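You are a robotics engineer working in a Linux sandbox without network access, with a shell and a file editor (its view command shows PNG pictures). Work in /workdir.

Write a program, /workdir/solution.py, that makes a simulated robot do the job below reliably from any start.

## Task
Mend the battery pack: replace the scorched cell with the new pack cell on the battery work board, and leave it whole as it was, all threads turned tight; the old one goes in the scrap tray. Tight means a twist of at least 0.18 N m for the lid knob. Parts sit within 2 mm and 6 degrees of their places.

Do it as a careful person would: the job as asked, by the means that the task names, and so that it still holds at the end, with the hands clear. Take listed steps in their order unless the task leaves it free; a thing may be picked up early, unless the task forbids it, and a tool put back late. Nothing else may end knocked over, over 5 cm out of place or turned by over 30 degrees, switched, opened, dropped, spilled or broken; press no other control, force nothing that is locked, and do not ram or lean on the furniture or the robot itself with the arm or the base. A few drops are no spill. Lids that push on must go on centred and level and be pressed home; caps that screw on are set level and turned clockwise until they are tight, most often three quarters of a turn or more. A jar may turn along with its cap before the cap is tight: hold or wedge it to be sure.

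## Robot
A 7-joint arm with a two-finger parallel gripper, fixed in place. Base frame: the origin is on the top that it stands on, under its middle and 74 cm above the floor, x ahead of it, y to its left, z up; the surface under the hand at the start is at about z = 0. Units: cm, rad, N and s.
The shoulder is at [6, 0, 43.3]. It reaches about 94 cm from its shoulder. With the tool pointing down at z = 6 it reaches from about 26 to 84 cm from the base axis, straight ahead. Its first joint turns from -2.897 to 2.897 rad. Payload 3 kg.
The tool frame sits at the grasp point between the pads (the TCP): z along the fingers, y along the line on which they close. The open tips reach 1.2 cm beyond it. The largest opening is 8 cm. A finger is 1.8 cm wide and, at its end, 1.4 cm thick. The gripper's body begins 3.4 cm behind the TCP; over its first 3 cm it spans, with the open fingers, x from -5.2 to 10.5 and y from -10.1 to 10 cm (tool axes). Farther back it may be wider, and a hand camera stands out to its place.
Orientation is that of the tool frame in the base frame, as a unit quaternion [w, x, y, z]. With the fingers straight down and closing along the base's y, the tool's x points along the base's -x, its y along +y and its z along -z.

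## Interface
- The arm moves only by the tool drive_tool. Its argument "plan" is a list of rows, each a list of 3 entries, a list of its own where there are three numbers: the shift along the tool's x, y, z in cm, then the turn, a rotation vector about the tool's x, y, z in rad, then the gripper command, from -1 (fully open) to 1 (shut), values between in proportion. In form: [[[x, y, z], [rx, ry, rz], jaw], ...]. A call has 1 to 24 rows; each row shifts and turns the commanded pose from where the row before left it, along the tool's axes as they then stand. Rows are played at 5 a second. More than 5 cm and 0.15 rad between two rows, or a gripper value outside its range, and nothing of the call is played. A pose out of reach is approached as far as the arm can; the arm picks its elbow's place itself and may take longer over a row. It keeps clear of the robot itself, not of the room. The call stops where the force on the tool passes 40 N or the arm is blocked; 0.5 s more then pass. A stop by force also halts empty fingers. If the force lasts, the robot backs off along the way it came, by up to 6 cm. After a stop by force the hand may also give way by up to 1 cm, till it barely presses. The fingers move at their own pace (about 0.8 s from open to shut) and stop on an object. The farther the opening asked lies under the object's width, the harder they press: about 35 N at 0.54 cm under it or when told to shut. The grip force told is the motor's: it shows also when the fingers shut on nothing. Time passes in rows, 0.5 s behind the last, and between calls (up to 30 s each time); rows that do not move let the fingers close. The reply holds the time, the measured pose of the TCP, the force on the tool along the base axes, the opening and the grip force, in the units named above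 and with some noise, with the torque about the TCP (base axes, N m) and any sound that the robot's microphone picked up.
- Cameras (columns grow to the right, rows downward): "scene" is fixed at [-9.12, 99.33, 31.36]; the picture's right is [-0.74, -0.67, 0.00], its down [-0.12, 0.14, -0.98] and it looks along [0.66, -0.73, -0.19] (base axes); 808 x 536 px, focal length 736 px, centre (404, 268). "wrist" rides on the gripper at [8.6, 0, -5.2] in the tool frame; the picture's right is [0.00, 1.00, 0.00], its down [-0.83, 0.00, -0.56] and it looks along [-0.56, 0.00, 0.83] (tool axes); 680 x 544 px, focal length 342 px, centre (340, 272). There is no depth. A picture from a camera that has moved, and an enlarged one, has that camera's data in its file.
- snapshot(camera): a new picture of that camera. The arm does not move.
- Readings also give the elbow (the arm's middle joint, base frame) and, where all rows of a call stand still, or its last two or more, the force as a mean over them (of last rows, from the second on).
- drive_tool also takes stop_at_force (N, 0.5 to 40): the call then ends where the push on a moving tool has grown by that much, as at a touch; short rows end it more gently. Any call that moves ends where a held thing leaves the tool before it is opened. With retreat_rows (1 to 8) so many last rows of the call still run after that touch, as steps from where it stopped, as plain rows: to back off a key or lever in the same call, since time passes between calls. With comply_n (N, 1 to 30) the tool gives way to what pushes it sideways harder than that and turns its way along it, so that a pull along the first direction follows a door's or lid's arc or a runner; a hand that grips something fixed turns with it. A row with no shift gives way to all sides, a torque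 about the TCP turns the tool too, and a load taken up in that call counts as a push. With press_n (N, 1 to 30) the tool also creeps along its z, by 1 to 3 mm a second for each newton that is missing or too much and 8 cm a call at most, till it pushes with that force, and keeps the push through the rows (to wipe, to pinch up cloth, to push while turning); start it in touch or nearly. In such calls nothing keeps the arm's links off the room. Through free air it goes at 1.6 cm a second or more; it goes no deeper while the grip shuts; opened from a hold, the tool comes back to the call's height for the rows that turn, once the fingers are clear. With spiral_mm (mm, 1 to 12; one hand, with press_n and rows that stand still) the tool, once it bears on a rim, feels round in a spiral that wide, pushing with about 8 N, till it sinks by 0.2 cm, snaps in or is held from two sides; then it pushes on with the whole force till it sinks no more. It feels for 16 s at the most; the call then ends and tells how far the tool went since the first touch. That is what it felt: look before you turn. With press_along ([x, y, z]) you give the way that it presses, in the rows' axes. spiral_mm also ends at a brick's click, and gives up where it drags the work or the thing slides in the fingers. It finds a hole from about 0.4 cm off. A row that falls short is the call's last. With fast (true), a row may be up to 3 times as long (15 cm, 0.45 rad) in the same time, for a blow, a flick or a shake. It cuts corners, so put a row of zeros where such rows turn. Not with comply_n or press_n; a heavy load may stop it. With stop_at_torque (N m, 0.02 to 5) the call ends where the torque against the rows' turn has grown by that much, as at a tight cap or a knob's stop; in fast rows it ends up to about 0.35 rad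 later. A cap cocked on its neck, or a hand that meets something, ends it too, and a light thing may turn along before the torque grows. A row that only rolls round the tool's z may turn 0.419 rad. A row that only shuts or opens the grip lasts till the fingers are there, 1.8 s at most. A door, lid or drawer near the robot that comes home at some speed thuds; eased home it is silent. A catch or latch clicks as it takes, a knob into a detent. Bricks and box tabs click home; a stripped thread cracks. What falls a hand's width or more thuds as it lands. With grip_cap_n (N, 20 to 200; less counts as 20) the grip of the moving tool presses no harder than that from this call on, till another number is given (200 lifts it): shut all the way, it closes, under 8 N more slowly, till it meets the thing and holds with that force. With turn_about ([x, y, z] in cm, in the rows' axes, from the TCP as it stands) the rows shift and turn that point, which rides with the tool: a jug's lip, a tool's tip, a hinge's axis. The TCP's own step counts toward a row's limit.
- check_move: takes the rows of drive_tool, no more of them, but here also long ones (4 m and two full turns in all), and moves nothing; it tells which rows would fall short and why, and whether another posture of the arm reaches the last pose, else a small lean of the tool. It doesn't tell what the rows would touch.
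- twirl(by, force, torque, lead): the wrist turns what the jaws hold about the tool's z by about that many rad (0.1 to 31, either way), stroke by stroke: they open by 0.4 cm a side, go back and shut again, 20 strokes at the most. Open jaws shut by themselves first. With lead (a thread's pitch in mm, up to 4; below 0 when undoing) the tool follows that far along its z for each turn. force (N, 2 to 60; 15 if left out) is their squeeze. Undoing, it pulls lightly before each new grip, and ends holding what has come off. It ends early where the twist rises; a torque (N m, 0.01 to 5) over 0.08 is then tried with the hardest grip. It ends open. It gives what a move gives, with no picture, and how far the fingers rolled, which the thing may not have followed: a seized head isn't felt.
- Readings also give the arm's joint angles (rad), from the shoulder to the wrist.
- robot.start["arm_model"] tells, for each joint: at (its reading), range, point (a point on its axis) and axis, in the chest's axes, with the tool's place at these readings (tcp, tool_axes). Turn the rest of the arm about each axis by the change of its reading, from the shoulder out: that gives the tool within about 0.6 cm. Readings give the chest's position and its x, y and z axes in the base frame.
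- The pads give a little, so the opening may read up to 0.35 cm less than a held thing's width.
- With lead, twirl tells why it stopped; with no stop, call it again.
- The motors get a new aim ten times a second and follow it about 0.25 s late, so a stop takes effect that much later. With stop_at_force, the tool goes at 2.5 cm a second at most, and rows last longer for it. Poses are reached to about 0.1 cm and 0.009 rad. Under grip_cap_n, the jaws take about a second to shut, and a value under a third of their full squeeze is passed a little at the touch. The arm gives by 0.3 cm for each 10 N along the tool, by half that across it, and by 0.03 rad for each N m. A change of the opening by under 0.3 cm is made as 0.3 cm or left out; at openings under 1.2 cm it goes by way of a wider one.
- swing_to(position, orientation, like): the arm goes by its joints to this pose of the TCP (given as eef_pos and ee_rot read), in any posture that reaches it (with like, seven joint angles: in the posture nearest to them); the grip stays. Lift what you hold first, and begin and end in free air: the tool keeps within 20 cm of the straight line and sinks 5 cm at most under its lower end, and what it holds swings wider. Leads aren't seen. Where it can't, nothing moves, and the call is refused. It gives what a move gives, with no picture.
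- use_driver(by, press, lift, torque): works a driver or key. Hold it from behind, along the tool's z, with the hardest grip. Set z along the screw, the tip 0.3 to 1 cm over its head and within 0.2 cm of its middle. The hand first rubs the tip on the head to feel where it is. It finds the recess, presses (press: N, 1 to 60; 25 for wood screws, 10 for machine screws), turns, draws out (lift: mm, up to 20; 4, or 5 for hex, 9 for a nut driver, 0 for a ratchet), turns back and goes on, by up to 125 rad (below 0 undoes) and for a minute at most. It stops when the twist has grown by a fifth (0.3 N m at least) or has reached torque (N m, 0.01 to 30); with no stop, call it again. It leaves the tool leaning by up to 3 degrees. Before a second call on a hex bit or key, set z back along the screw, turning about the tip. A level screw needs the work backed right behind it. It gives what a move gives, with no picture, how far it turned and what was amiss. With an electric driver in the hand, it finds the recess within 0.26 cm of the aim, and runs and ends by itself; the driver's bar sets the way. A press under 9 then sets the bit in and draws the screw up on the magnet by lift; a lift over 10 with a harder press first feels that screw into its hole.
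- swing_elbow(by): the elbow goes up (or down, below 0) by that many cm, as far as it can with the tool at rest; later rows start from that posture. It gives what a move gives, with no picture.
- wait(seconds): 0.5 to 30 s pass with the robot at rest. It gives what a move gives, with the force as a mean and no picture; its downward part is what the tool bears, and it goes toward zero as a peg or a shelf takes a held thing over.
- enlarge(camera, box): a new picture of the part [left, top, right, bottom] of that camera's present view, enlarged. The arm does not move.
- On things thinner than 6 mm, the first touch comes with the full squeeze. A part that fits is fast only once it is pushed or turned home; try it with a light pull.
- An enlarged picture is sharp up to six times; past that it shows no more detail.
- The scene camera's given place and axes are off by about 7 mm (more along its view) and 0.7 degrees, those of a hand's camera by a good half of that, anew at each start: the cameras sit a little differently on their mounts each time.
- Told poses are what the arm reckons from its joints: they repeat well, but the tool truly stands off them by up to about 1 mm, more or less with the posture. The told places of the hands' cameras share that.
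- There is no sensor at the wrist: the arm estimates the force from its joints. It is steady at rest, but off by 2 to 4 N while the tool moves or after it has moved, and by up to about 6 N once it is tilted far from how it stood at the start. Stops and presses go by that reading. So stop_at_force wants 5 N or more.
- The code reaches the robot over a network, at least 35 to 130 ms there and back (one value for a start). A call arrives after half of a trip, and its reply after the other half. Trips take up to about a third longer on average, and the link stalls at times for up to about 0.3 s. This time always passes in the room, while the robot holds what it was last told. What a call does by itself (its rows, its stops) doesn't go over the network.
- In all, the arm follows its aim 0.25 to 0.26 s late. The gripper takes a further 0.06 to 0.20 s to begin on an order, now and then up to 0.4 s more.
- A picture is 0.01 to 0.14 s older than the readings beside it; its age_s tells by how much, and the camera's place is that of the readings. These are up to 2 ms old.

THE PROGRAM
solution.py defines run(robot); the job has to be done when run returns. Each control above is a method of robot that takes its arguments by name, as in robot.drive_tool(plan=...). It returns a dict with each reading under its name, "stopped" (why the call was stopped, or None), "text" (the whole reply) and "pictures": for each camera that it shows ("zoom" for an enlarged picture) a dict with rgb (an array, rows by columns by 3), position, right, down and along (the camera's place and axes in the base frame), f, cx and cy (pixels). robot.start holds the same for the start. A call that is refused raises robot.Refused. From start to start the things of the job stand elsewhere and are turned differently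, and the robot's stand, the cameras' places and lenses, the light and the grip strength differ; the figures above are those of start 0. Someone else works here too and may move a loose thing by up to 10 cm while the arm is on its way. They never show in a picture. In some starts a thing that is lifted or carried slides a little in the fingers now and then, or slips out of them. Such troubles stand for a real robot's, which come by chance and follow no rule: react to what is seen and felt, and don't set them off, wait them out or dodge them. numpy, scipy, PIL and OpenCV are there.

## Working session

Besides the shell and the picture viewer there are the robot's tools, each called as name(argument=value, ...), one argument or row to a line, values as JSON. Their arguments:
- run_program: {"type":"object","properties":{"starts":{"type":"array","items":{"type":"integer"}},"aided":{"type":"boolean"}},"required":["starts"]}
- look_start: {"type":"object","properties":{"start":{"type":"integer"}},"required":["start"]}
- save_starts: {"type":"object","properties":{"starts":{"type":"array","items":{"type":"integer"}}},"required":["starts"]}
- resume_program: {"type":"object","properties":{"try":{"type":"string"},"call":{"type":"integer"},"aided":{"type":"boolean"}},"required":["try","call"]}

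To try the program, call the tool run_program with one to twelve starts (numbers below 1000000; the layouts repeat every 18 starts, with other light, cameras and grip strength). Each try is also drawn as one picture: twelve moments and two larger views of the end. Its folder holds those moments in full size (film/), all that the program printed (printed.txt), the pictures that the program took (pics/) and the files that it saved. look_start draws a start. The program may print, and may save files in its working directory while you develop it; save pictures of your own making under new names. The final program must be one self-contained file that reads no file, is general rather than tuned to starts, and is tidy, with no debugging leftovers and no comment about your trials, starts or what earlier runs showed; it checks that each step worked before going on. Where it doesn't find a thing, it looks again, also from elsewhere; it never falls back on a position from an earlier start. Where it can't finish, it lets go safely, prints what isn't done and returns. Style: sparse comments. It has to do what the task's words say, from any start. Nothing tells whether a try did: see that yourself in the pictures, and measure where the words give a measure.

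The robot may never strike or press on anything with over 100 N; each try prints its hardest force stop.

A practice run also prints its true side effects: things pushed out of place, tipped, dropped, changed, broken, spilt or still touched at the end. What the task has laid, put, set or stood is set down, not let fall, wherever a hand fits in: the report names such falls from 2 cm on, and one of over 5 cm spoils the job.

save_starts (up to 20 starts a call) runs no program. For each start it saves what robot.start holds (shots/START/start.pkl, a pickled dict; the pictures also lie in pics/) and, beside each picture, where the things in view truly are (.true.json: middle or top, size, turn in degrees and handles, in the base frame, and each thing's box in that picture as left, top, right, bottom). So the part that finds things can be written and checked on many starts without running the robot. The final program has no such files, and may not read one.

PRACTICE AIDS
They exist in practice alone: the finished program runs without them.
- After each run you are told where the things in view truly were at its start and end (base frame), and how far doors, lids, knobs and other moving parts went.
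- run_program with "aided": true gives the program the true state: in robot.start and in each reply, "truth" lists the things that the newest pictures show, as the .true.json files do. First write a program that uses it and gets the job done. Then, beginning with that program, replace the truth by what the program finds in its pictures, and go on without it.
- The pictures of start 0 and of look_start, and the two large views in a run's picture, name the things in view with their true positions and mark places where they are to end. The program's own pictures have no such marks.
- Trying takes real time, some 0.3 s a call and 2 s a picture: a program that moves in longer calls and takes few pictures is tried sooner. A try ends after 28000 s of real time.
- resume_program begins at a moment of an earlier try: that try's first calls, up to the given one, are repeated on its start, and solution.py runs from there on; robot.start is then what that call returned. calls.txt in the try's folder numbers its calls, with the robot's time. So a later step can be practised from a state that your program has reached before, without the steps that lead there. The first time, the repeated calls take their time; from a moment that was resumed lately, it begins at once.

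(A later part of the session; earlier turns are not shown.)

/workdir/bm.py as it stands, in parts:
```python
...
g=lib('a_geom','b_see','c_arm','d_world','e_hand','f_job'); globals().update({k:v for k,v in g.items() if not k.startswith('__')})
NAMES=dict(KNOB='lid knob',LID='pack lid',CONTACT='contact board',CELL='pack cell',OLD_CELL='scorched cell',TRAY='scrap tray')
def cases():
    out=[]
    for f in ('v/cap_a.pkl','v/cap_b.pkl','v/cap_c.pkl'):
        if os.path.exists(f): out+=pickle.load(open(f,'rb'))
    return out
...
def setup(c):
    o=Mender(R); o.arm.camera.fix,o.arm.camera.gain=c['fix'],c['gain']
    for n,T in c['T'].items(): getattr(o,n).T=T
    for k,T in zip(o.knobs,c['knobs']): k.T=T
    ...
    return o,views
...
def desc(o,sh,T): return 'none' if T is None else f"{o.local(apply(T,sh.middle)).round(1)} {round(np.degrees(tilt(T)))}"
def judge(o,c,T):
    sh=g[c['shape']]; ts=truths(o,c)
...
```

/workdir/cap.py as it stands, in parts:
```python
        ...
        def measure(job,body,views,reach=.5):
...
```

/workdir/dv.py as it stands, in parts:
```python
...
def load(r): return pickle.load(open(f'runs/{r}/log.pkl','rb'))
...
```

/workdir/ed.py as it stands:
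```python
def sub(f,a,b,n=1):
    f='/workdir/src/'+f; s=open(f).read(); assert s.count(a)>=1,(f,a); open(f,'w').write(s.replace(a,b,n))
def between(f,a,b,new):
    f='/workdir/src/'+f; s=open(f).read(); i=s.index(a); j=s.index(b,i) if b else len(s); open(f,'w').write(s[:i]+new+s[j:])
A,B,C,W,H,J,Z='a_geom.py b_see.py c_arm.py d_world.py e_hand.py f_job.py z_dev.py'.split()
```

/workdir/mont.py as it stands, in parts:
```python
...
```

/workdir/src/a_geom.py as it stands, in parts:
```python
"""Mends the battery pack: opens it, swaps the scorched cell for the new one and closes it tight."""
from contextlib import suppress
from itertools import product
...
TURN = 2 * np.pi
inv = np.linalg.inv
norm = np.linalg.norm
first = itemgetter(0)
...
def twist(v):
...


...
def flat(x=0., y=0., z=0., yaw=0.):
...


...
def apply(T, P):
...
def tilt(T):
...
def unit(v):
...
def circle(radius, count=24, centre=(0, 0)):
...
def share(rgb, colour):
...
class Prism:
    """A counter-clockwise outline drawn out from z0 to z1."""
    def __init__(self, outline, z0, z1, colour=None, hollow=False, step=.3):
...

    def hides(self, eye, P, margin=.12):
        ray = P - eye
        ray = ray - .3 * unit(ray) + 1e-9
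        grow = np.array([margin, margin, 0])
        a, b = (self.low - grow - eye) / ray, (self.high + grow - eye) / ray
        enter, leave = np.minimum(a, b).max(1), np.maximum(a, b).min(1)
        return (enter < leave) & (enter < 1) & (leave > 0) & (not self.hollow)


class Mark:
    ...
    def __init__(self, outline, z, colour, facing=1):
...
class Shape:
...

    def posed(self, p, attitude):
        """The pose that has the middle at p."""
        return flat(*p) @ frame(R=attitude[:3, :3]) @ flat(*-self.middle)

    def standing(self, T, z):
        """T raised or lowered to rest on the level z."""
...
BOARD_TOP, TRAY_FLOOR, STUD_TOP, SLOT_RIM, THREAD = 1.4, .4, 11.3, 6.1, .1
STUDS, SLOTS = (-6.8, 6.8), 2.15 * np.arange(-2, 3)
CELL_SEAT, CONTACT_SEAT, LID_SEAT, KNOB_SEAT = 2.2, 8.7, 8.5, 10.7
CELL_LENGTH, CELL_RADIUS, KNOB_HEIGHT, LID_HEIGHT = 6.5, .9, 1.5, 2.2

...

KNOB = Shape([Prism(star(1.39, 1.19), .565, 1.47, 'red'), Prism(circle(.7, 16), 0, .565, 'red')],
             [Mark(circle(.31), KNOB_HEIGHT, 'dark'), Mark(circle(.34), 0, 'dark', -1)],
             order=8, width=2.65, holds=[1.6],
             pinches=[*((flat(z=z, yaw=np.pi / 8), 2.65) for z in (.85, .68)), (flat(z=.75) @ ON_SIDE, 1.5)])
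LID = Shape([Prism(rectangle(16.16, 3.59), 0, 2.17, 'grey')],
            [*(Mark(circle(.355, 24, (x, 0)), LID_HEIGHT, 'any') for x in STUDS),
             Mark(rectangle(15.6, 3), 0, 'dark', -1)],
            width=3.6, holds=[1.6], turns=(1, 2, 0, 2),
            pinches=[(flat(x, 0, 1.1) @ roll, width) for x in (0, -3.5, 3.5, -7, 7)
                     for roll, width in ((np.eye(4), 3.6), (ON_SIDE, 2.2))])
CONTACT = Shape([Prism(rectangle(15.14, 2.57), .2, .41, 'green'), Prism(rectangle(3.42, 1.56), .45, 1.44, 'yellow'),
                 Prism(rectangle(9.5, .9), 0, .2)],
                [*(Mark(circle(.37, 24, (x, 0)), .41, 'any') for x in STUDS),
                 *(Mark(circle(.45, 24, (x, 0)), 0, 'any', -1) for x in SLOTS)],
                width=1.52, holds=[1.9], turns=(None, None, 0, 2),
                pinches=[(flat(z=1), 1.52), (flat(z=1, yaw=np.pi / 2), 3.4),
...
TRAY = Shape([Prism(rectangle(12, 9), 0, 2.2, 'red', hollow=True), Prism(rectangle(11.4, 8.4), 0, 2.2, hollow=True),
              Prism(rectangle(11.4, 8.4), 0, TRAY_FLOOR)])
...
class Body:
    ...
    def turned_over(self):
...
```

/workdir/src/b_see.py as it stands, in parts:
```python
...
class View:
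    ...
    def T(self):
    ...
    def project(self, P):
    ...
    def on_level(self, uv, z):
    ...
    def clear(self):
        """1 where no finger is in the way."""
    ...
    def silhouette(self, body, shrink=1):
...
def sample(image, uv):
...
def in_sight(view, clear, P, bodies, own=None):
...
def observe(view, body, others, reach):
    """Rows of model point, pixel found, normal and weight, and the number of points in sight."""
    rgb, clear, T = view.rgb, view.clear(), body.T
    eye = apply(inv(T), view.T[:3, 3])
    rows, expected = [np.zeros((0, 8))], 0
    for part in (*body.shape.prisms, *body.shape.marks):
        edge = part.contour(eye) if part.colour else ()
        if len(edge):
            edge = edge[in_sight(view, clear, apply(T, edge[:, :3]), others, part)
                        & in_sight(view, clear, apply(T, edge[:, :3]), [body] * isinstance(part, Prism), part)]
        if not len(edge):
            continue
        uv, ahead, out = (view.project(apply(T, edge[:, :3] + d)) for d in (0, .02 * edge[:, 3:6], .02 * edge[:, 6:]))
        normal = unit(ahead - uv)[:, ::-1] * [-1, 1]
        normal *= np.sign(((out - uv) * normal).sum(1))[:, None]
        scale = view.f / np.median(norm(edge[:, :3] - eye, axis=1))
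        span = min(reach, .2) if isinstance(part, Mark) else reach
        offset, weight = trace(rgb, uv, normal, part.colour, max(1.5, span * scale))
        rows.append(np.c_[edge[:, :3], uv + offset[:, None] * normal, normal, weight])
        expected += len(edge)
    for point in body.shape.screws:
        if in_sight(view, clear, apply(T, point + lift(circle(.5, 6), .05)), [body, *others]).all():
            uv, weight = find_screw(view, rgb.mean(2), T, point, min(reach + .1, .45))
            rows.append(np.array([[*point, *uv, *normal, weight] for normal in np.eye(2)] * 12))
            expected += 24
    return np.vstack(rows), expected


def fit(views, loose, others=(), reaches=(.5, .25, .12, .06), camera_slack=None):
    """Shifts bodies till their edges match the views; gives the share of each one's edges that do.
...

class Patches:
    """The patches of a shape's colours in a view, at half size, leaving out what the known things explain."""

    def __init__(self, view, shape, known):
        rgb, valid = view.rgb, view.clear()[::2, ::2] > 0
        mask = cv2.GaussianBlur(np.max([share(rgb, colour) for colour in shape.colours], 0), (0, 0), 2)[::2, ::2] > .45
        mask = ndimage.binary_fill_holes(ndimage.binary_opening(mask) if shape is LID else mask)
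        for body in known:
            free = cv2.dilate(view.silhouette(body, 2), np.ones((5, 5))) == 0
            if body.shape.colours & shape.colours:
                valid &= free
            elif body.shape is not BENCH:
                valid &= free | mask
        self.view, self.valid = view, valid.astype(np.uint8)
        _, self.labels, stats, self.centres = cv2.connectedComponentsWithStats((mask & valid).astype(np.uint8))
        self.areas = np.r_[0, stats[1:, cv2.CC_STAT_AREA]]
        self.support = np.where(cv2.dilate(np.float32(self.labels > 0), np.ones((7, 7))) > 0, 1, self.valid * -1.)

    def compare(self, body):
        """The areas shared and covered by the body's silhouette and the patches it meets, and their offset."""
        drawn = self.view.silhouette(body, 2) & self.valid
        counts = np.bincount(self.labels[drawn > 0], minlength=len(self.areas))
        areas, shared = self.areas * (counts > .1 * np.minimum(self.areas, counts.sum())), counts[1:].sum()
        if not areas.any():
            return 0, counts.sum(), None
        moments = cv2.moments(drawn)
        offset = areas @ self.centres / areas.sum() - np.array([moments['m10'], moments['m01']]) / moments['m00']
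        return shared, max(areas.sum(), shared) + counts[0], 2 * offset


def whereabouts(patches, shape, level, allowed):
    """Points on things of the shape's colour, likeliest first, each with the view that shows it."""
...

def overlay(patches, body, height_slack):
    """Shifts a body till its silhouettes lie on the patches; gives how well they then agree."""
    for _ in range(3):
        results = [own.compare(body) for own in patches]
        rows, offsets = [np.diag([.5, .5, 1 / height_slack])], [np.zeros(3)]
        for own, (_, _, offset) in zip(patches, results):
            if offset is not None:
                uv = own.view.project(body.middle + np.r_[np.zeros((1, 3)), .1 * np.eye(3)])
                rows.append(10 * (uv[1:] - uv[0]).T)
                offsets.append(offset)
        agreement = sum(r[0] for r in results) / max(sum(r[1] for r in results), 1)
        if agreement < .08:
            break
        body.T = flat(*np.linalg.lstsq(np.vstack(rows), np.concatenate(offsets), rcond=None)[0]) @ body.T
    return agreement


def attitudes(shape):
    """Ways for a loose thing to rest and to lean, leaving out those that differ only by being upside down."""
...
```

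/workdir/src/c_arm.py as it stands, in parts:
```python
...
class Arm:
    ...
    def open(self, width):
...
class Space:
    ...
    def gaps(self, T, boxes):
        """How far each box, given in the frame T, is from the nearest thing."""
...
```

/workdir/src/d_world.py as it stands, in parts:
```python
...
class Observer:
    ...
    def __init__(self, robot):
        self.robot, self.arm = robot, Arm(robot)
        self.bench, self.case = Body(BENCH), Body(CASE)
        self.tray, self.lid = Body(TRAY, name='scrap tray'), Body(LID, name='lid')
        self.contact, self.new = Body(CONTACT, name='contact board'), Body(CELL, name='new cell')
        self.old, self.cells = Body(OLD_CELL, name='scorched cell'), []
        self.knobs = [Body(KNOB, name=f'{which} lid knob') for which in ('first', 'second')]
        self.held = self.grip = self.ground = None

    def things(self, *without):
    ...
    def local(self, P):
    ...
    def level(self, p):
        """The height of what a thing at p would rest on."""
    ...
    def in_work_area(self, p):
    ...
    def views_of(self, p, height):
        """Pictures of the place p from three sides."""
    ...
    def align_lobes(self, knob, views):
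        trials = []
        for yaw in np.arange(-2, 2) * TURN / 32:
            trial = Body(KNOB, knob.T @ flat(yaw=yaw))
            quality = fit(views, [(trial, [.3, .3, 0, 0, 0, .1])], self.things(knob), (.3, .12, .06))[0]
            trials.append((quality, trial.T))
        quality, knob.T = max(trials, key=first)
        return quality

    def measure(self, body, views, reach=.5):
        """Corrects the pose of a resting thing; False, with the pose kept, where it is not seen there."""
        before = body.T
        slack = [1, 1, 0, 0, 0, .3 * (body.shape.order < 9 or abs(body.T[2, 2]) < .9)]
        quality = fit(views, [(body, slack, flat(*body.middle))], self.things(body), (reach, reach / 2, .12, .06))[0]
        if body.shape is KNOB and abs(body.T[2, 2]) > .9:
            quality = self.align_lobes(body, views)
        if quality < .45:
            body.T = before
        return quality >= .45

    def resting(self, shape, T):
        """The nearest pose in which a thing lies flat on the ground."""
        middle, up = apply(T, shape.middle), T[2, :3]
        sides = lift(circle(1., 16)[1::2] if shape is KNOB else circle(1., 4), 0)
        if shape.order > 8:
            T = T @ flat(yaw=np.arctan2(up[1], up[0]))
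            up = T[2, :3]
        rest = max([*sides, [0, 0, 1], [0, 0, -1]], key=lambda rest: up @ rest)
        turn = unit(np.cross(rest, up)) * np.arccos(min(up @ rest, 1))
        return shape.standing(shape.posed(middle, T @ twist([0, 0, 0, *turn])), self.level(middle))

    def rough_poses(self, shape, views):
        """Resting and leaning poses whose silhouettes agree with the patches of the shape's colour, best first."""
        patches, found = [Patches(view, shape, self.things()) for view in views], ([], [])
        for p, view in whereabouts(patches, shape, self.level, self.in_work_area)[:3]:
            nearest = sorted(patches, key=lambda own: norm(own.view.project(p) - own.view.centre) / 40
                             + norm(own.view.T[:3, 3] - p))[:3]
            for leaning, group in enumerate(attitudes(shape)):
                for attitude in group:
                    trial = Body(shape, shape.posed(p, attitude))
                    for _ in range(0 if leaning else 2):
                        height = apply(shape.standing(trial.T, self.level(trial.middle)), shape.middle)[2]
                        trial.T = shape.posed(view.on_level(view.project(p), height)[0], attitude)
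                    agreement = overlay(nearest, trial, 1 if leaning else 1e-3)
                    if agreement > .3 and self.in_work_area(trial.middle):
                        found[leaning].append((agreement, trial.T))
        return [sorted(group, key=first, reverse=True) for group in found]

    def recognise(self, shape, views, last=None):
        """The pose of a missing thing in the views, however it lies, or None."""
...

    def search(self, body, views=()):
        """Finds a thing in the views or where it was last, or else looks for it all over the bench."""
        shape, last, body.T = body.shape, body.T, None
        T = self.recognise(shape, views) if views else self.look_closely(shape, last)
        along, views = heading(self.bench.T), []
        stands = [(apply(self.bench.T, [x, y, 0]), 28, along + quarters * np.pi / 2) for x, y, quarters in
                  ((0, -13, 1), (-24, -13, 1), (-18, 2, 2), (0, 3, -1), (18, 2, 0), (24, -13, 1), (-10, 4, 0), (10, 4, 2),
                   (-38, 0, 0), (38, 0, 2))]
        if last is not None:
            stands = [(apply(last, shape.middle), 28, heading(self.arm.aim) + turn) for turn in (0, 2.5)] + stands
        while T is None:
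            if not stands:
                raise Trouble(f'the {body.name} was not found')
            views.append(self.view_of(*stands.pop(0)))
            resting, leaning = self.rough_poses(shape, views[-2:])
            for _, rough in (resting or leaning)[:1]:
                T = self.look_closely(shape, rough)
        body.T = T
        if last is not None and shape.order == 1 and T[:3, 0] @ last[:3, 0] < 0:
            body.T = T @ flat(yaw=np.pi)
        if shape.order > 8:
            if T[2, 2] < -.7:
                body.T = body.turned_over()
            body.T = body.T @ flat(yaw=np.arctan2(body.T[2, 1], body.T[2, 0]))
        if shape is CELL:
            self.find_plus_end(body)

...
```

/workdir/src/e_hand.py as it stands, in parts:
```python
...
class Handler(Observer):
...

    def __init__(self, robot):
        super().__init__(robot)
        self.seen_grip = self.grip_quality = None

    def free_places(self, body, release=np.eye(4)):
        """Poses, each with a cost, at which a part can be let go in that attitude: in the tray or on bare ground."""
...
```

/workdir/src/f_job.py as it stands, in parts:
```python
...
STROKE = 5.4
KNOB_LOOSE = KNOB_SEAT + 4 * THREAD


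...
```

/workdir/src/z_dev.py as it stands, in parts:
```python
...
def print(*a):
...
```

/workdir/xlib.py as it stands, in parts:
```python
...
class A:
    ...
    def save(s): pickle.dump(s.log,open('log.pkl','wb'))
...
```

```bash
cd /workdir && cat > b1.py <<'EOF'
from bm import *
def fill(o,body,views):
    tot=n=0
    for v in views:
        P=apply(body.T,body.shape.skin); seen=in_sight(v,v.clear(),P,[body,*o.things()])
        if seen.any():
            px=sample(cv2.blur(v.rgb,(3,3)),v.project(P[seen]+(body.middle-P[seen])*0.1)); tot+=np.max([share(px,c) for c in body.shape.colours],0).sum(); n+=seen.sum()
    return tot/max(n,1)
for i,c in enumerate(cases()):
    if c['kind']!='rec' or c['shape']=='TRAY' or c['found'] is None: continue
    o,views=setup(c); sh=g[c['shape']]; v,ts=judge(o,c,c['found'])
    if c['last'] is None and v=='ok  ' and i>100: continue
    b=Body(sh,c['found']); q=fit(views,[(b,[1e-3]*6)],o.things(),(.12,.06))[0]
    P=[Patches(w,sh,o.things()) for w in views]; r=[p.compare(b) for p in P]; ag=sum(x[0] for x in r)/max(sum(x[1] for x in r),1)
    s=''
    if v!='ok  ' and ts and ts[0]['tilt']<3:
        t=Body(sh,sh.posed(ts[0]['centre'],o.case.T)); q2=fit(views,[(t,[.3,.3,.3,.03,.03,.1])],o.things())[0]
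        r=[p.compare(t) for p in P]; s=f"   true q {q2:.2f} ag {sum(x[0] for x in r)/max(sum(x[1] for x in r),1):.2f} fill {fill(o,t,views):.2f}"
    print(i,c['shape'],v,desc(o,sh,c['found']),f'q {q:.2f} ag {ag:.2f} fill {fill(o,b,views):.2f}',s)
EOF
python3 b1.py
```

```text
1 CELL ok   [-23.1  -2.6   4.6] 0 q 0.89 ag 0.65 fill 0.40 
19 LID BAD  [-0.4  2.7  3.2] 90 q 0.41 ag 0.62 fill 0.58    true q 0.82 ag 0.95 fill 1.00
20 LID BAD  [-0.6  2.2  3.3] 88 q 0.48 ag 0.59 fill 0.92    true q 0.80 ag 0.94 fill 1.00
21 LID BAD  [-0.3  0.4  9.9] 88 q 0.59 ag 0.90 fill 1.00    true q 0.80 ag 0.94 fill 1.00
22 LID BAD  [-0.1  0.4 10.2] 80 q 0.58 ag 0.89 fill 0.99    true q 0.74 ag 0.95 fill 1.00
23 LID BAD  [-0.1  0.5 10.2] 79 q 0.58 ag 0.89 fill 0.99    true q 0.70 ag 0.95 fill 1.00
24 LID BAD  [-0.1  0.4 10.3] 79 q 0.58 ag 0.90 fill 0.99    true q 0.78 ag 0.96 fill 1.00
25 LID BAD  [-0.   0.4 10.2] 79 q 0.58 ag 0.89 fill 0.99    true q 0.75 ag 0.95 fill 1.00
26 LID BAD  [-0.   0.4 10.3] 79 q 0.57 ag 0.90 fill 0.99    true q 0.76 ag 0.95 fill 1.00
27 LID BAD  [-0.   0.4 10.3] 79 q 0.58 ag 0.89 fill 0.99    true q 0.77 ag 0.96 fill 1.00
28 LID BAD  [ 0.   0.5 10.2] 79 q 0.57 ag 0.89 fill 0.99    true q 0.73 ag 0.96 fill 1.00
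30 CELL BAD  [-21.7   0.3   3.9] 180 q 0.81 ag 0.69 fill 0.88    true q 0.76 ag 0.66 fill 0.50
37 LID ok   [ -3.3 -23.4   1.1] 0 q 0.77 ag 0.88 fill 0.93 
42 OLD_CELL BAD  [ 0.8 -2.8  5.1] 90 q 0.50 ag 0.38 fill 0.08    true q 0.79 ag 0.19 fill 0.06
45 OLD_CELL BAD  [-2.2  3.1  2.3] 90 q 0.70 ag 0.52 fill 0.33    true q 0.62 ag 0.32 fill 0.09
47 OLD_CELL BAD  [-1.9  3.7  3.7] 90 q 0.44 ag 0.29 fill 0.23    true q 0.87 ag 0.62 fill 0.16
50 OLD_CELL BAD  [-2.2 -3.1  2.3] 90 q 0.39 ag 0.66 fill 0.27    true q 0.88 ag 0.56 fill 0.15
54 OLD_CELL BAD  [9.4 0.7 0.9] 56 q 0.27 ag 0.69 fill 0.40    true q 0.83 ag 0.55 fill 0.12
56 OLD_CELL BAD  [1.  1.2 4.4] 142 q 0.28 ag 1.00 fill 0.06    true q 0.80 ag 0.85 fill 0.13
59 OLD_CELL BAD  [-9.6  1.8  3.5] 90 q 0.41 ag 0.18 fill 0.17    true q 0.79 ag 0.57 fill 0.11
65 OLD_CELL BAD  [ 8.8 -0.9  1.7] 122 q 0.45 ag 0.59 fill 0.24    true q 0.72 ag 0.85 fill 0.11
67 OLD_CELL BAD  [ 8.8 -0.8  1.2] 120 q 0.45 ag 0.65 fill 0.22    true q 0.66 ag 0.77 fill 0.10
69 OLD_CELL BAD  [ 2.  -2.4  2.3] 90 q 0.58 ag 0.53 fill 0.00    true q 0.69 ag 0.77 fill 0.10
71 CELL ok   [-12.5  -8.3   3.3] 0 q 0.86 ag 0.60 fill 0.33 
76 KNOB ok   [  4.6 -10.4   0.7] 0 q 1.00 ag 0.86 fill 1.00 
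82 CELL ok   [-6.1 -9.1  3.3] 0 q 0.78 ag 0.52 fill 0.25 
87 KNOB ok   [  4.1 -11.6   1.3] 90 q 0.80 ag 0.77 fill 0.79 
99 CONTACT ok   [ 1.1 -6.5  0.8] 176 q 0.85 ag 0.83 fill 0.73 
100 CONTACT ok   [ 1.1 -6.5  0.9] 176 q 0.86 ag 0.80 fill 0.74 
101 CONTACT ok   [ 1.1 -6.5  0.9] 176 q 0.87 ag 0.80 fill 0.74 
102 CONTACT ok   [ 1.1 -6.5  0.9] 176 q 0.86 ag 0.81 fill 0.74 
103 CONTACT ok   [ 1.1 -6.5  0.9] 176 q 0.87 ag 0.81 fill 0.74 
104 CONTACT ok   [ 1.1 -6.5  0.8] 176 q 0.87 ag 0.80 fill 0.74 
105 CONTACT ok   [ 1.1 -6.5  0.9] 176 q 0.87 ag 0.80 fill 0.74 
106 CONTACT ok   [ 1.1 -6.5  0.8] 176 q 0.87 ag 0.80 fill 0.74 
107 CONTACT ok   [ 1.1 -6.5  0.9] 176 q 0.87 ag 0.80 fill 0.74 
108 CONTACT ok   [ 1.1 -6.5  0.9] 176 q 0.86 ag 0.80 fill 0.74 
113 KNOB ok   [-6.8  0.1 11.9] 0 q 0.95 ag 0.96 fill 1.00 
119 LID BAD  [ 0.   0.5 10.4] 76 q 0.38 ag 0.84 fill 0.97    true q 0.83 ag 0.95 fill 1.00
121 LID BAD  [-0.4  0.5 10.3] 78 q 0.39 ag 0.85 fill 0.97    true q 0.80 ag 0.95 fill 1.00
123 LID BAD  [ 0.   0.5 10.2] 79 q 0.42 ag 0.87 fill 0.99    true q 0.84 ag 0.95 fill 1.00
124 LID BAD  [-0.4  0.5 10.3] 79 q 0.42 ag 0.84 fill 0.98    true q 0.80 ag 0.95 fill 1.00
126 LID BAD  [-0.   0.6 10.3] 79 q 0.40 ag 0.89 fill 0.99    true q 0.82 ag 0.96 fill 1.00
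127 LID BAD  [-0.5  0.6 10.3] 79 q 0.42 ag 0.86 fill 0.98    true q 0.81 ag 0.96 fill 1.00
128 LID BAD  [-0.   0.6 10.3] 79 q 0.44 ag 0.89 fill 0.99    true q 0.79 ag 0.95 fill 1.00
130 LID ok   [0.  0.1 9.6] 0 q 0.82 ag 0.96 fill 1.00 
142 CONTACT BAD  [  1.  -10.9   0.7] 180 q 0.61 ag 0.73 fill 0.68 
162 CELL BAD  [-28.4   1.9   2.3] 90 q 0.66 ag 0.45 fill 0.89    true q 0.82 ag 0.65 fill 0.56
172 CONTACT ok   [-11.2  -7.3   0.7] 0 q 0.57 ag 0.70 fill 0.57 
178 CELL ok   [-26.5   0.3   4.6] 0 q 0.79 ag 0.53 fill 0.22 
186 LID ok   [  0.8 -12.4   1.1] 0 q 0.81 ag 0.89 fill 0.96 
189 KNOB ok   [  4.2 -12.9   0.7] 0 q 0.99 ag 0.87 fill 1.00 
193 KNOB ok   [ -3.8 -11.8   0.7] 0 q 0.99 ag 0.87 fill 0.99 
195 KNOB ok   [ 6.8 -0.  11.8] 1 q 0.91 ag 0.97 fill 1.00 
211 CONTACT ok   [-0.1  0.   9.5] 0 q 0.72 ag 0.95 fill 0.67 
221 CONTACT ok   [-21.1 -10.4   0.7] 0 q 0.62 ag 0.67 fill 0.55 
224 LID ok   [  3.3 -15.    1.1] 0 q 0.78 ag 0.86 fill 1.00 
227 KNOB ok   [-6.8  0.  11.9] 1 q 0.99 ag 0.94 fill 0.96 
231 KNOB ok   [ 6.8  0.  11.9] 1 q 0.92 ag 0.97 fill 1.00 
241 KNOB ok   [-7.7 -8.3  0.7] 180 q 0.77 ag 0.83 fill 1.00 
253 CELL ok   [-24.6   3.3   4.7] 0 q 0.89 ag 0.46 fill 0.20 
258 CONTACT ok   [-19.9 -12.3   0.7] 1 q 0.67 ag 0.67 fill 0.54 
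262 KNOB FALSE [-15.8  -7.7   0.7] 0 q 0.75 ag 0.82 fill 0.86 
264 KNOB BAD  [-6.8  0.  11. ] 1 q 0.74 ag 0.99 fill 0.99 
270 KNOB ok   [-7.8 -8.4  0.7] 180 q 0.79 ag 0.86 fill 1.00 
272 KNOB ok   [ 7.1 -5.9  1.6] 130 q 0.77 ag 0.87 fill 1.00 
284 CONTACT ok   [-17.4 -17.7   0.7] 0 q 0.85 ag 0.71 fill 0.56 
289 LID ok   [-0.1 -0.   9.6] 0 q 0.81 ag 0.96 fill 0.97 
293 KNOB ok   [-7.9 -9.5  1.3] 90 q 0.69 ag 0.87 fill 0.95 
297 KNOB ok   [-13.2 -13.9   1.3] 90 q 0.70 ag 0.86 fill 0.92 
299 KNOB ok   [-13.1 -13.9   1.3] 90 q 0.70 ag 0.85 fill 0.91 
306 KNOB ok   [  7.3 -11.1   1.3] 90 q 0.70 ag 0.86 fill 0.95 
308 KNOB ok   [  7.2 -11.1   1.3] 90 q 0.63 ag 0.85 fill 0.94 
310 KNOB ok   [  7.2 -11.1   1.3] 90 q 0.69 ag 0.86 fill 0.96 
312 KNOB ok   [  7.2 -11.1   1.3] 90 q 0.63 ag 0.85 fill 0.94 
314 KNOB ok   [  7.3 -11.1   1.3] 90 q 0.67 ag 0.86 fill 0.94 
316 KNOB ok   [  7.2 -11.1   1.3] 90 q 0.66 ag 0.85 fill 0.95 
318 KNOB ok   [  7.2 -11.1   1.3] 90 q 0.66 ag 0.87 fill 0.94 
320 KNOB ok   [  7.3 -11.1   1.3] 90 q 0.64 ag 0.86 fill 0.95 
322 KNOB ok   [  7.2 -11.1   1.3] 90 q 0.58 ag 0.86 fill 0.93 
324 KNOB ok   [  7.2 -11.1   1.3] 90 q 0.66 ag 0.85 fill 0.94 
335 CONTACT ok   [-19.  -15.1   0.7] 0 q 0.78 ag 0.71 fill 0.58 
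338 OLD_CELL ok   [20.4  0.6  5.1] 0 q 0.78 ag 1.00 fill 0.18 
344 CELL BAD  [2.1 0.1 4.6] 0 q 0.33 ag 0.93 fill 0.52    true q 0.86 ag 0.90 fill 0.24
347 CELL ok   [2.1 0.1 5.5] 1 q 0.79 ag 0.81 fill 0.31 
356 KNOB ok   [ 6.8  0.  11.9] 0 q 0.88 ag 0.97 fill 1.00 
```

```bash
cd /workdir && cat > b2.py <<'EOF'
from bm import *
C=cases(); ims=[]
for i in map(int,sys.argv[1:]):
    c=C[i]; o,views=setup(c); sh=g[c['shape']]; b=Body(sh,c['found'])
    print(i,[desc(o,KNOB,k.T) for k in o.knobs],[(t['name'],o.local(t['centre']).round(1).tolist(),t['tilt']) for t in c['truth'] if t['name']==NAMES[c['shape']]])
    for v in views[:3]:
        s=6; im=overlay_(g,v,[b],o.things(),s=s); u,w=(v.project(b.middle)*s).astype(int); h=int(sh.radius*1.3*v.f/norm(v.T[:3,3]-b.middle)*s)
        im=cv2.copyMakeBorder(im,h,h,h,h,cv2.BORDER_CONSTANT)[w:w+2*h,u:u+2*h]; ims.append(cv2.resize(im,(400,400),interpolation=cv2.INTER_AREA))
while len(ims)%3: ims.append(ims[0]*0)
Image.fromarray(np.vstack([np.hstack(ims[k:k+3]) for k in range(0,len(ims),3)])).save('v/o.png')
EOF
sed -i 's/^g=lib/from dv import overlay as overlay_\ng=lib/' bm.py; python3 b2.py 262 241 308
```

```text
262 ['none', '[  7.  -11.1   0.7] 0'] []
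241 ['none', '[ 6.8  0.  11.4] 0'] [('lid knob', [-7.7, -8.3, 0.8], 180), ('lid knob', [6.8, 0.1, 11.4], 0)]
308 ['[-6.9  0.  11.5] 0', 'none'] [('lid knob', [-6.9, -0.1, 11.6], 0), ('lid knob', [7.2, -11.2, 1.4], 90)]
```

View /workdir/v/o.png

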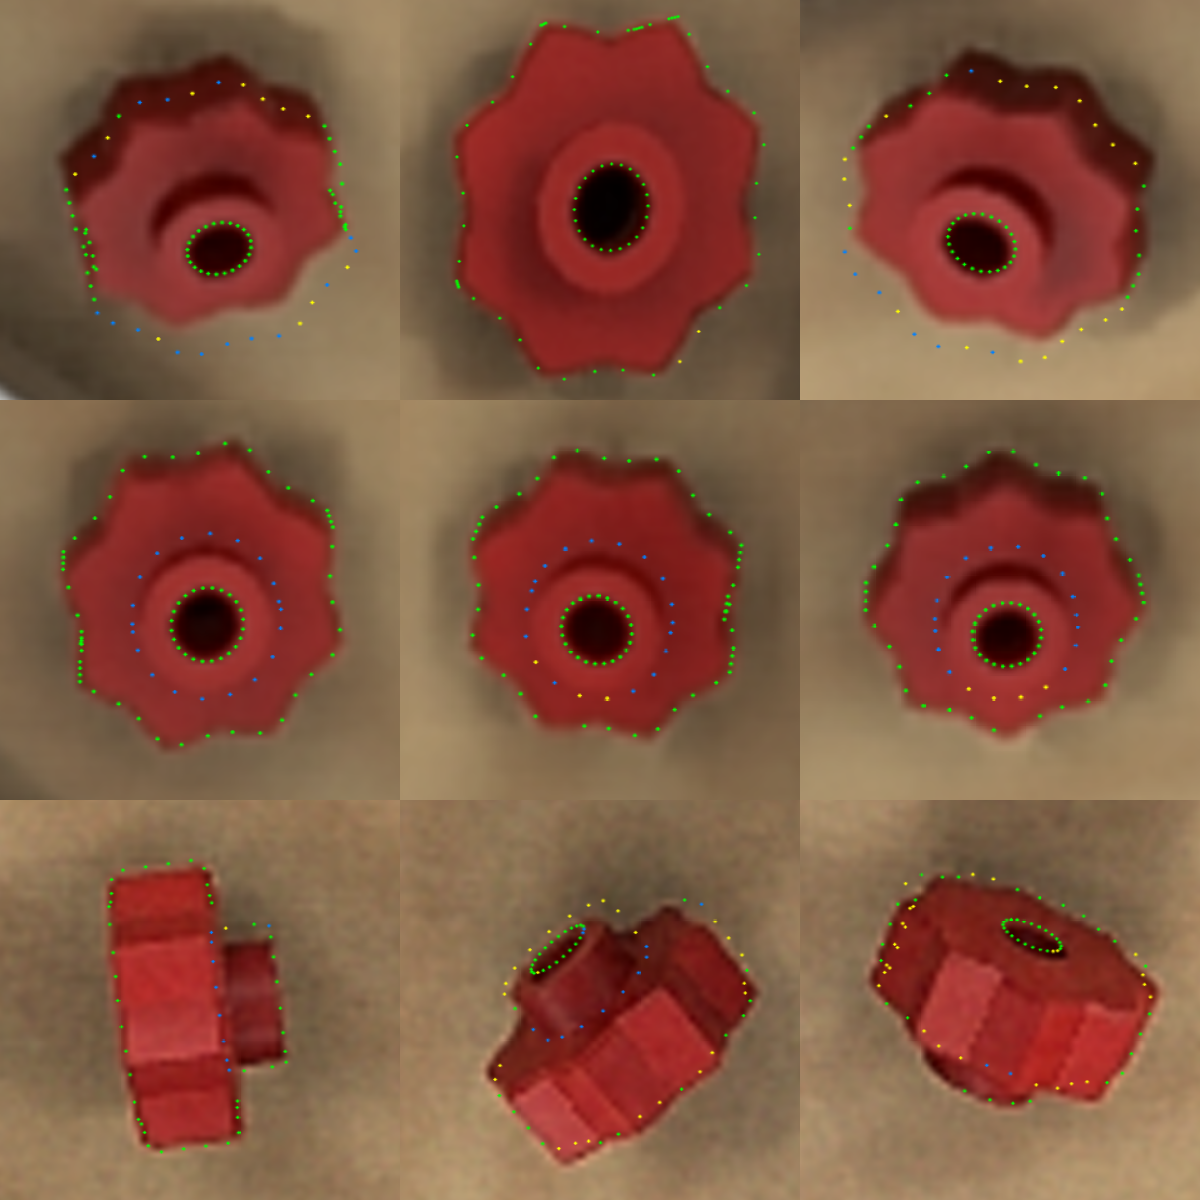

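```bash
cd /workdir && python3 - <<'EOF'
from rp import *
import collections
for run in ('014_start3','014_start9','014_start15'):
    rec=pickle.load(open(f'runs/{run}/rec.pkl','rb'))
    w=[(x['grip_width'],round(x['grip_force'])) for n,k,x in rec if n=='drive_tool' and len(k['plan'])==2 and k['plan'][0][2]==1 and not np.any(k['plan'][0][0]) and not np.any(k['plan'][0][1]) and 2.3<x['grip_width']<3]
    print(run,w)
EOF
```

```text
014_start3 [(2.64, 43), (2.7, 43), (2.7, 43), (2.64, 43), (2.68, 43), (2.68, 43), (2.68, 43), (2.64, 43), (2.66, 43), (2.7, 43), (2.68, 43), (2.64, 43), (2.64, 43), (2.64, 42), (2.68, 43), (2.64, 43), (2.64, 43), (2.64, 44), (2.68, 43), (2.7, 42), (2.7, 44), (2.7, 44), (2.72, 32), (2.64, 32), (2.64, 32), (2.7, 31)]
014_start9 [(2.67, 31), (2.73, 31), (2.69, 31), (2.65, 31), (2.71, 31), (2.71, 31), (2.71, 31), (2.67, 31), (2.69, 31), (2.71, 30), (2.67, 31), (2.67, 31), (2.67, 30), (2.67, 31), (2.71, 31), (2.71, 31), (2.69, 32), (2.67, 31), (2.71, 31), (2.69, 31), (2.67, 31), (2.67, 31), (2.65, 31), (2.71, 31), (2.67, 31), (2.67, 31), (2.67, 31)]
014_start15 [(2.67, 37), (2.65, 37), (2.69, 36), (2.69, 37), (2.65, 37), (2.65, 37), (2.65, 37), (2.71, 37), (2.68, 37), (2.65, 37), (2.69, 37), (2.69, 37), (2.69, 37), (2.69, 37), (2.68, 37), (2.64, 38), (2.66, 37), (2.66, 37), (2.69, 37), (2.69, 37), (2.67, 37), (2.65, 37), (2.64, 37), (2.66, 37), (2.67, 37), (2.68, 37), (2.69, 37), (2.69, 37), (2.65, 37)]
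```

```bash
cd /workdir && mkdir -p old/src_015 && cp src/* old/src_015/ && python3 - <<'EOF'
from ed import *
sub(A,"Prism(circle(.7, 16), 0, .565, 'red')","Prism(circle(.62, 16), 0, .565, 'red')")
sub(A,"""    def hides(self, eye, P, margin=.12):""","""    def contains(self, P, margin):
        within = (((P[:, None, :2] - self.outline) * self.out).sum(2) < -margin).all(1)
        return within & (P[:, 2] > self.z0 + margin) & (P[:, 2] < self.z1 - margin) & (not self.hollow)

    def hides(self, eye, P, margin=.12):""")
sub(B,"""        scale = view.f / np.median(norm(edge[:, :3] - eye, axis=1))
""","""        scale = view.f / np.median(norm(edge[:, :3] - eye, axis=1))
        if body.shape is KNOB and isinstance(part, Prism):
            outer = sample(view.silhouette(body), uv + (.15 * scale + 1) * normal) == 0
            edge, uv, normal = edge[outer], uv[outer], normal[outer]
            if not len(edge):
                continue
""")
between(W,"    def measure(self, body","    def search(self",'''    def measure(self, body, views, reach=.5):
        """Corrects the pose of a resting thing; False, with the pose kept, where it is not seen there."""
        before = body.T
        quality = fit(views, [on_ground(body)], self.things(body), (reach, reach / 2, .12, .06))[0]
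        if body.shape is KNOB:
            quality = self.align_lobes(body, views)
        if quality < .45:
            body.T = before
        return quality >= .45

    def resting(self, shape, T):
        """The nearest pose in which a thing lies flat on the ground."""
        middle, spin = apply(T, shape.middle), shape.spin(T)
        up = (T @ spin)[2, :3]
        rest = np.sign(up) * (np.arange(3) == np.abs(up).argmax())
        turn = unit(np.cross(rest, up)) * np.arccos(min(up @ rest, 1))
        return shape.standing(shape.posed(middle, T @ spin @ twist([0, 0, 0, *turn])), self.level(middle)) @ inv(spin)

    def could_rest(self, body):
        """Whether a thing in this pose neither floats nor reaches into the bench."""
        space, corners = self.space(), apply(body.T, body.shape.corners)
        low = apply(inv(body.T), space.points[space.points[:, 2] < SLOT_RIM])
        low = low[norm(low - body.shape.middle, axis=1) < body.shape.radius]
        return (space.gaps(body.T, body.shape.boxes).min() < .7 and min(p[2] - self.level(p) for p in corners) > -.4
                and not any(prism.contains(low, .3).any() for prism in body.shape.prisms))

    def free_seats(self, shape):
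        """The places in the pack into which a thing of this shape could have fallen."""
        cells = [(self.slot, CELL_SEAT)] * (self.slot is not None)
        places = {KNOB: [(x, KNOB_LOOSE) for x in STUDS], LID: [(0, LID_SEAT)], CONTACT: [(0, CONTACT_SEAT)], TRAY: []}
        seats = [self.seat(*place) for place in places.get(shape, cells)]
        return [T for T in seats if all(norm((body.T - T)[:3, 3]) > 1 for body in self.things() if body.shape.order == shape.order > 1)]

    def rough_poses(self, shape, patches):
        """Poses whose silhouettes agree with the patches, with that agreement and whether they lean; best first."""
        found = []
        for p, view in whereabouts(patches, shape, self.level, self.in_work_area)[:3]:
            for leaning, group in enumerate(attitudes(shape)):
                for attitude in group:
                    trial = Body(shape, shape.posed(p, attitude))
                    for _ in range(0 if leaning else 2):
                        height = apply(shape.standing(trial.T, self.level(trial.middle)), shape.middle)[2]
                        trial.T = shape.posed(view.on_level(view.project(p), height)[0], attitude)
                    agreement = overlay(patches, trial, 1 if leaning else 1e-3)
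                    if agreement > .3 and self.in_work_area(trial.middle):
                        found.append((agreement, trial.T, leaning))
        return sorted(found, key=first, reverse=True)

    def recognise(self, shape, views, last=None):
        """The pose of a missing thing in the views, however it lies, or None."""
        others, trials = self.things(), []
        patches = [Patches(view, shape, others) for view in views]
        reaches = (min(.4 * shape.radius, 1), .5, .25, .12, .06)
        phases = [flat(yaw=yaw) for yaw in np.arange(3 if shape is KNOB else 1) * TURN / 24]

        def refine(T, leaning):
            trial = Body(shape, T if leaning else self.resting(shape, T))
            loose = (trial, [1, 1, 1, .2, .2, .3], T @ flat(*shape.middle)) if leaning else on_ground(trial)
            quality = fit(views, [loose], others, reaches)[0]
            odds = (1 if leaning else 1.2) * (1 if self.could_rest(trial) else .5)
            trials.append((odds * quality ** 2 * overlay(patches, Body(shape, trial.T), 1, rounds=1), trial.T))
            return trial.T

        kinds = Counter()
        for _, T, leaning in self.rough_poses(shape, patches):
            kind = leaning, np.abs((T @ shape.spin(T))[2, :3]).argmax()
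            kinds[kind] += 1
            starts = [T] if shape is TRAY else [T, Body(shape, T).turned_over()]
            for start, phase in product(starts, phases) if kinds[kind] <= 2 else ():
                found = refine(start @ phase, leaning)
                corners = apply(found, shape.corners)
                if leaning and corners[:, 2].min() < self.level(corners.mean(0)) + .6:
                    refine(found, False)
        if last is not None:
            refine(last, True)
        for seat, phase in product(self.free_seats(shape), phases):
            trial = Body(shape, seat @ phase)
            quality = fit(views, [(trial, [.3, .3, .3, .03, .03, .1])], others)[0]
            trials.append(((quality > .6) * quality ** 2, trial.T))
        score, T = max(trials, key=first, default=(0, None))
        self.trials = trials
        return T if score > .2 else None

    def look_closely(self, shape, T):
        top = apply(T, shape.corners)[:, 2].max()
        return self.recognise(shape, self.views_of(apply(T, shape.middle), np.clip(top + 7, 17, 24)), T)

''')
sub(W,'''            resting, leaning = self.rough_poses(shape, views[-2:])
            for _, rough in (resting or leaning)[:1]:
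''','''            found = self.rough_poses(shape, [Patches(view, shape, self.things()) for view in views[-2:]])
            for _, rough, _ in sorted(found, key=itemgetter(2))[:1]:
''')
sub(W,'''            body.T = body.T @ flat(yaw=np.arctan2(body.T[2, 1], body.T[2, 0]))
''','')
sub(W,'''        if shape.order > 8:
            if T[2, 2] < -.7:
                body.T = body.turned_over()
''','''        if shape.order > 8 and T[2, 2] < -.7:
            body.T = body.turned_over()
''')
sub(W,'''        for yaw in np.arange(-2, 2) * TURN / 32:
            trial = Body(KNOB, knob.T @ flat(yaw=yaw))
            quality = fit(views, [(trial, [.3, .3, 0, 0, 0, .1])], self.things(knob), (.3, .12, .06))[0]
''','''        for yaw in np.arange(-2, 2) * TURN / 32:
            trial = Body(KNOB, knob.T @ flat(yaw=yaw))
            quality = fit(views, [on_ground(trial, .3)], self.things(knob), (.3, .12, .06))[0]
''')
sub(W,"self.held = self.grip = self.ground = None","self.held = self.grip = self.ground = self.slot = None")
sub(J,'''    def __init__(self, robot):
        super().__init__(robot)
        self.slot = None

''','')
sub(J,"KNOB_LOOSE = KNOB_SEAT + 4 * THREAD\n","")
sub(A,"CELL_LENGTH, CELL_RADIUS,","KNOB_LOOSE = KNOB_SEAT + 4 * THREAD\nCELL_LENGTH, CELL_RADIUS,")
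sub(A,"from contextlib","from collections import Counter\nfrom contextlib")
sub(A,'''    def posed(self''','''    def spin(self, T):
        """The turn about a round thing's axis that brings its x uppermost."""
        return flat(yaw=np.arctan2(T[2, 1], T[2, 0]) * (self.order > 1 and abs(T[2, 2]) < .999))

    def posed(self''')
sub(B,'''class Patches:''','''def on_ground(body, slack=1.):
    """An entry for fit that lets a thing slide and turn as it could where it rests."""
    axis = body.T[:3, 2]
    rolls = body.shape is KNOB and abs(axis[2]) < .1
    turns = body.shape.order < 9 or abs(axis[2]) < .9
    return body, slack * np.array([1, 1, 0, .3 * rolls, 0, .3 * turns]), flat(*body.middle, np.arctan2(axis[1], axis[0]))


class Patches:''')
between(B,"def overlay(","        rows, offsets",'''def overlay(patches, body, height_slack, rounds=3):
    """Shifts a body till its silhouettes lie on the patches; gives how well they agreed in the last round."""
    patches = sorted(patches, key=lambda own: norm(own.view.project(body.middle) - own.view.centre) / 40
                     + norm(own.view.T[:3, 3] - body.middle))[:3]
    for _ in range(rounds):
        results = [own.compare(body) for own in patches]
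''')
EOF
cat > b3.py <<'EOF'
from bm import *
C=cases(); sel=[int(a) for a in sys.argv[1:]]
if len(sel)==2 and sel[1]==2: sel=[i for i,c in enumerate(C) if c['kind']=='rec' and c['shape']!='TRAY' and not(21<i<29 or 100<i<109 or 121<i<130 or 310<i<325)][sel[0]::2]
for i in sel:
    c=C[i]; o,views=setup(c); sh=g[c['shape']]; t=time.time(); T=o.recognise(sh,views,c['last']); v,ts=judge(o,c,T)
    tr=sorted(o.trials,key=first,reverse=True)
    other=next((s for s,U in tr if norm(apply(U,sh.middle)-apply(tr[0][1],sh.middle))>.5 or abs(tilt(U)-tilt(tr[0][1]))>.3 and sh.order<9),0)
    print(i,c['shape'],v,desc(o,sh,T),'%.2f/%.2f'%(tr[0][0] if tr else 0,other),len(tr),'%.0fs'%(time.time()-t),'' if v=='ok  ' else [(o.local(t['centre']).round(1).tolist(),t['tilt']) for t in ts],flush=True)
EOF
export OMP_NUM_THREADS=1 OPENBLAS_NUM_THREADS=1; (python3 b3.py 0 2 > v/b3a.txt 2>&1 & python3 b3.py 1 2 > v/b3b.txt 2>&1; wait); cat v/b3a.txt v/b3b.txt | sort -n
```

```text
1 CELL ok   [-23.1  -2.6   4.6] 0 0.60/0.25 24 5s 
19 LID ok   [ 0.  -0.   9.6] 0 0.69/0.11 22 7s 
20 LID ok   [ 0.1 -0.   9.6] 0 0.64/0.15 18 6s 
21 LID ok   [ 0.1 -0.   9.6] 0 0.64/0.31 22 7s 
30 CELL ok   [-21.8   0.3   4.6] 0 0.45/0.36 24 5s 
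37 LID ok   [ -3.3 -23.4   1.1] 0 0.62/0.15 34 10s 
42 OLD_CELL ok   [ 2.1 -0.1  5.4] 0 0.63/0.06 21 3s 
45 OLD_CELL ok   [ 2.1 -0.   5.5] 1 0.40/0.17 18 3s 
47 OLD_CELL ok   [ 2.1 -0.1  5.4] 0 0.73/0.06 22 3s 
50 OLD_CELL ok   [ 2.1 -0.1  5.4] 0 0.76/0.06 21 3s 
52 OLD_CELL ok   [ 2.1 -0.   5.4] 0 0.52/0.04 22 3s 
53 OLD_CELL ok   [ 2.1 -0.1  5.5] 0 0.59/0.05 21 3s 
54 OLD_CELL ok   [ 2.1 -0.1  5.4] 0 0.68/0.15 24 3s 
56 OLD_CELL ok   [ 2.1 -0.   5.5] 0 0.67/0.07 18 3s 
58 OLD_CELL ok   [ 2.1 -0.   5.4] 0 0.64/0.06 22 3s 
59 OLD_CELL ok   [ 2.1 -0.1  5.4] 0 0.62/0.09 22 3s 
62 OLD_CELL ok   [ 2.1 -0.1  5.5] 1 0.48/0.05 20 3s 
63 OLD_CELL ok   [ 2.  -0.1  5.5] 1 0.53/0.05 23 3s 
64 OLD_CELL ok   [ 2.1 -0.   5.4] 1 0.46/0.02 16 3s 
65 OLD_CELL ok   [2.1 0.  5.4] 1 0.52/0.03 24 3s 
67 OLD_CELL ok   [ 2.2 -0.   5.5] 1 0.43/0.06 24 3s 
69 OLD_CELL ok   [ 2.1 -0.   5.5] 1 0.47/0.14 19 3s 
71 CELL ok   [-12.5  -8.3   3.3] 0 0.46/0.05 21 4s 
76 KNOB ok   [  4.6 -10.4   0.7] 0 1.03/0.60 73 10s 
80 CONTACT ok   none 0.00/0.00 2 0s 
82 CELL ok   [-6.1 -9.1  3.3] 0 0.41/0.02 24 6s 
87 KNOB ok   [  4.1 -11.6   1.4] 91 0.73/0.25 73 10s 
99 CONTACT ok   [ 1.1 -6.5  0.8] 176 0.60/0.40 28 9s 
100 CONTACT ok   [ 1.1 -6.5  0.9] 176 0.60/0.20 28 9s 
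110 CELL ok   [8.  6.7 4.6] 0 0.41/0.15 16 4s 
113 KNOB ok   [-6.8  0.1 11.9] 1 0.90/0.40 46 6s 
119 LID ok   [0.1 0.  9.6] 0 0.69/0.20 26 8s 
121 LID ok   [0.1 0.  9.6] 0 0.64/0.28 26 8s 
130 LID ok   [0.  0.1 9.6] 0 0.67/0.20 26 9s 
142 CONTACT BAD  [  1.  -10.8   1. ] 175 0.38/0.17 27 8s [([-0.9, -11.5, 0.8], 177)]
162 CELL ok   [-26.5   0.3   4.7] 0 0.58/0.39 21 4s 
172 CONTACT ok   [-11.2  -7.3   0.7] 0 0.28/0.04 30 8s 
178 CELL BAD  [2.4 0.1 5.9] 1 0.90/0.39 14 2s [([-26.4, 0.2, 4.7], 0)]
186 LID ok   [  0.8 -12.4   1.1] 0 0.35/0.15 34 10s 
189 KNOB ok   [  4.2 -12.9   0.7] 0 1.04/1.00 79 12s 
193 KNOB ok   [ -3.8 -11.8   0.7] 0 1.03/0.52 70 10s 
195 KNOB ok   [ 6.8 -0.  11.8] 1 0.84/0.27 28 5s 
202 CELL ok   [-13.6  -0.5   4.6] 0 0.58/0.15 20 5s 
211 CONTACT ok   [-0.1  0.   9.5] 0 0.53/0.16 22 7s 
221 CONTACT ok   [-21.1 -10.4   0.7] 0 0.31/0.05 30 10s 
224 LID ok   [  3.3 -15.    1.1] 0 0.63/0.15 34 8s 
227 KNOB ok   [-6.8  0.  11.9] 0 0.98/0.37 49 6s 
231 KNOB ok   [ 6.8  0.  11.9] 1 0.85/0.31 28 5s 
238 CELL ok   [-24.6   3.4   4.7] 0 0.47/0.27 24 5s 
241 KNOB ok   [-7.7 -8.3  0.7] 180 1.00/0.56 70 11s 
253 CELL ok   [-24.6   3.3   4.6] 0 0.47/0.11 12 2s 
258 CONTACT ok   [-19.9 -12.3   0.7] 0 0.35/0.04 14 6s 
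262 KNOB FALSE [-15.8  -7.7   0.7] 180 0.91/0.55 73 11s []
264 KNOB BAD  [-6.8  0.  11. ] 1 0.56/0.54 31 5s [([-6.9, -0.0, 11.5], 180)]
267 CELL ok   [-18.7  -3.4   4.6] 0 0.66/0.30 24 5s 
270 KNOB ok   [-7.8 -8.4  0.7] 180 1.04/0.59 70 10s 
272 KNOB ok   [ 7.1 -5.9  1.6] 130 0.78/0.29 71 11s 
284 CONTACT ok   [-17.4 -17.7   0.7] 0 0.61/0.09 30 9s 
287 LID ok   [-0.1 -0.   9.6] 1 0.68/0.13 20 7s 
288 LID ok   [-0.1 -0.   9.6] 0 0.68/0.18 10 6s 
289 LID ok   [-0.1 -0.   9.6] 0 0.66/0.18 26 8s 
293 KNOB ok   [-7.9 -9.4  1.4] 88 0.84/0.13 73 10s 
297 KNOB ok   [-13.1 -13.9   1.4] 90 0.85/0.13 73 10s 
299 KNOB ok   [-13.1 -13.9   1.4] 92 0.81/0.15 73 11s 
306 KNOB ok   [  7.3 -11.2   1.4] 92 0.76/0.14 70 10s 
308 KNOB ok   [  7.3 -11.1   1.4] 90 0.78/0.14 70 11s 
310 KNOB ok   [  7.3 -11.2   1.4] 89 0.83/0.14 70 11s 
326 CELL ok   [-17.7  -2.4   4.6] 0 0.50/0.21 24 5s 
335 CONTACT ok   [-19.  -15.1   0.7] 0 0.52/0.05 30 9s 
338 OLD_CELL ok   [20.4  0.6  5.1] 0 0.71/0.31 23 3s 
344 CELL ok   [2.1 0.  5.5] 1 0.73/0.08 21 3s 
347 CELL ok   [2.1 0.  5.5] 0 0.72/0.11 20 2s 
356 KNOB ok   [ 6.8 -0.  11.9] 0 0.79/0.26 28 4s 
```

```bash
cd /workdir && python3 b2.py 142 172 221
```

```text
142 ['[-10.1 -10.1   0.7] 0', '[  6.9 -10.1   0.7] 0'] [('contact board', [-0.9, -11.5, 0.8], 177)]
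172 ['[ -4.1 -10.    0.7] 0', '[  3.9 -10.9   0.7] 0'] [('contact board', [-11.1, -7.3, 0.8], 0)]
221 ['[-7.1 -9.8  0.7] 0', '[  8.  -10.9   0.7] 0'] [('contact board', [-21.2, -10.5, 0.8], 0)]
```

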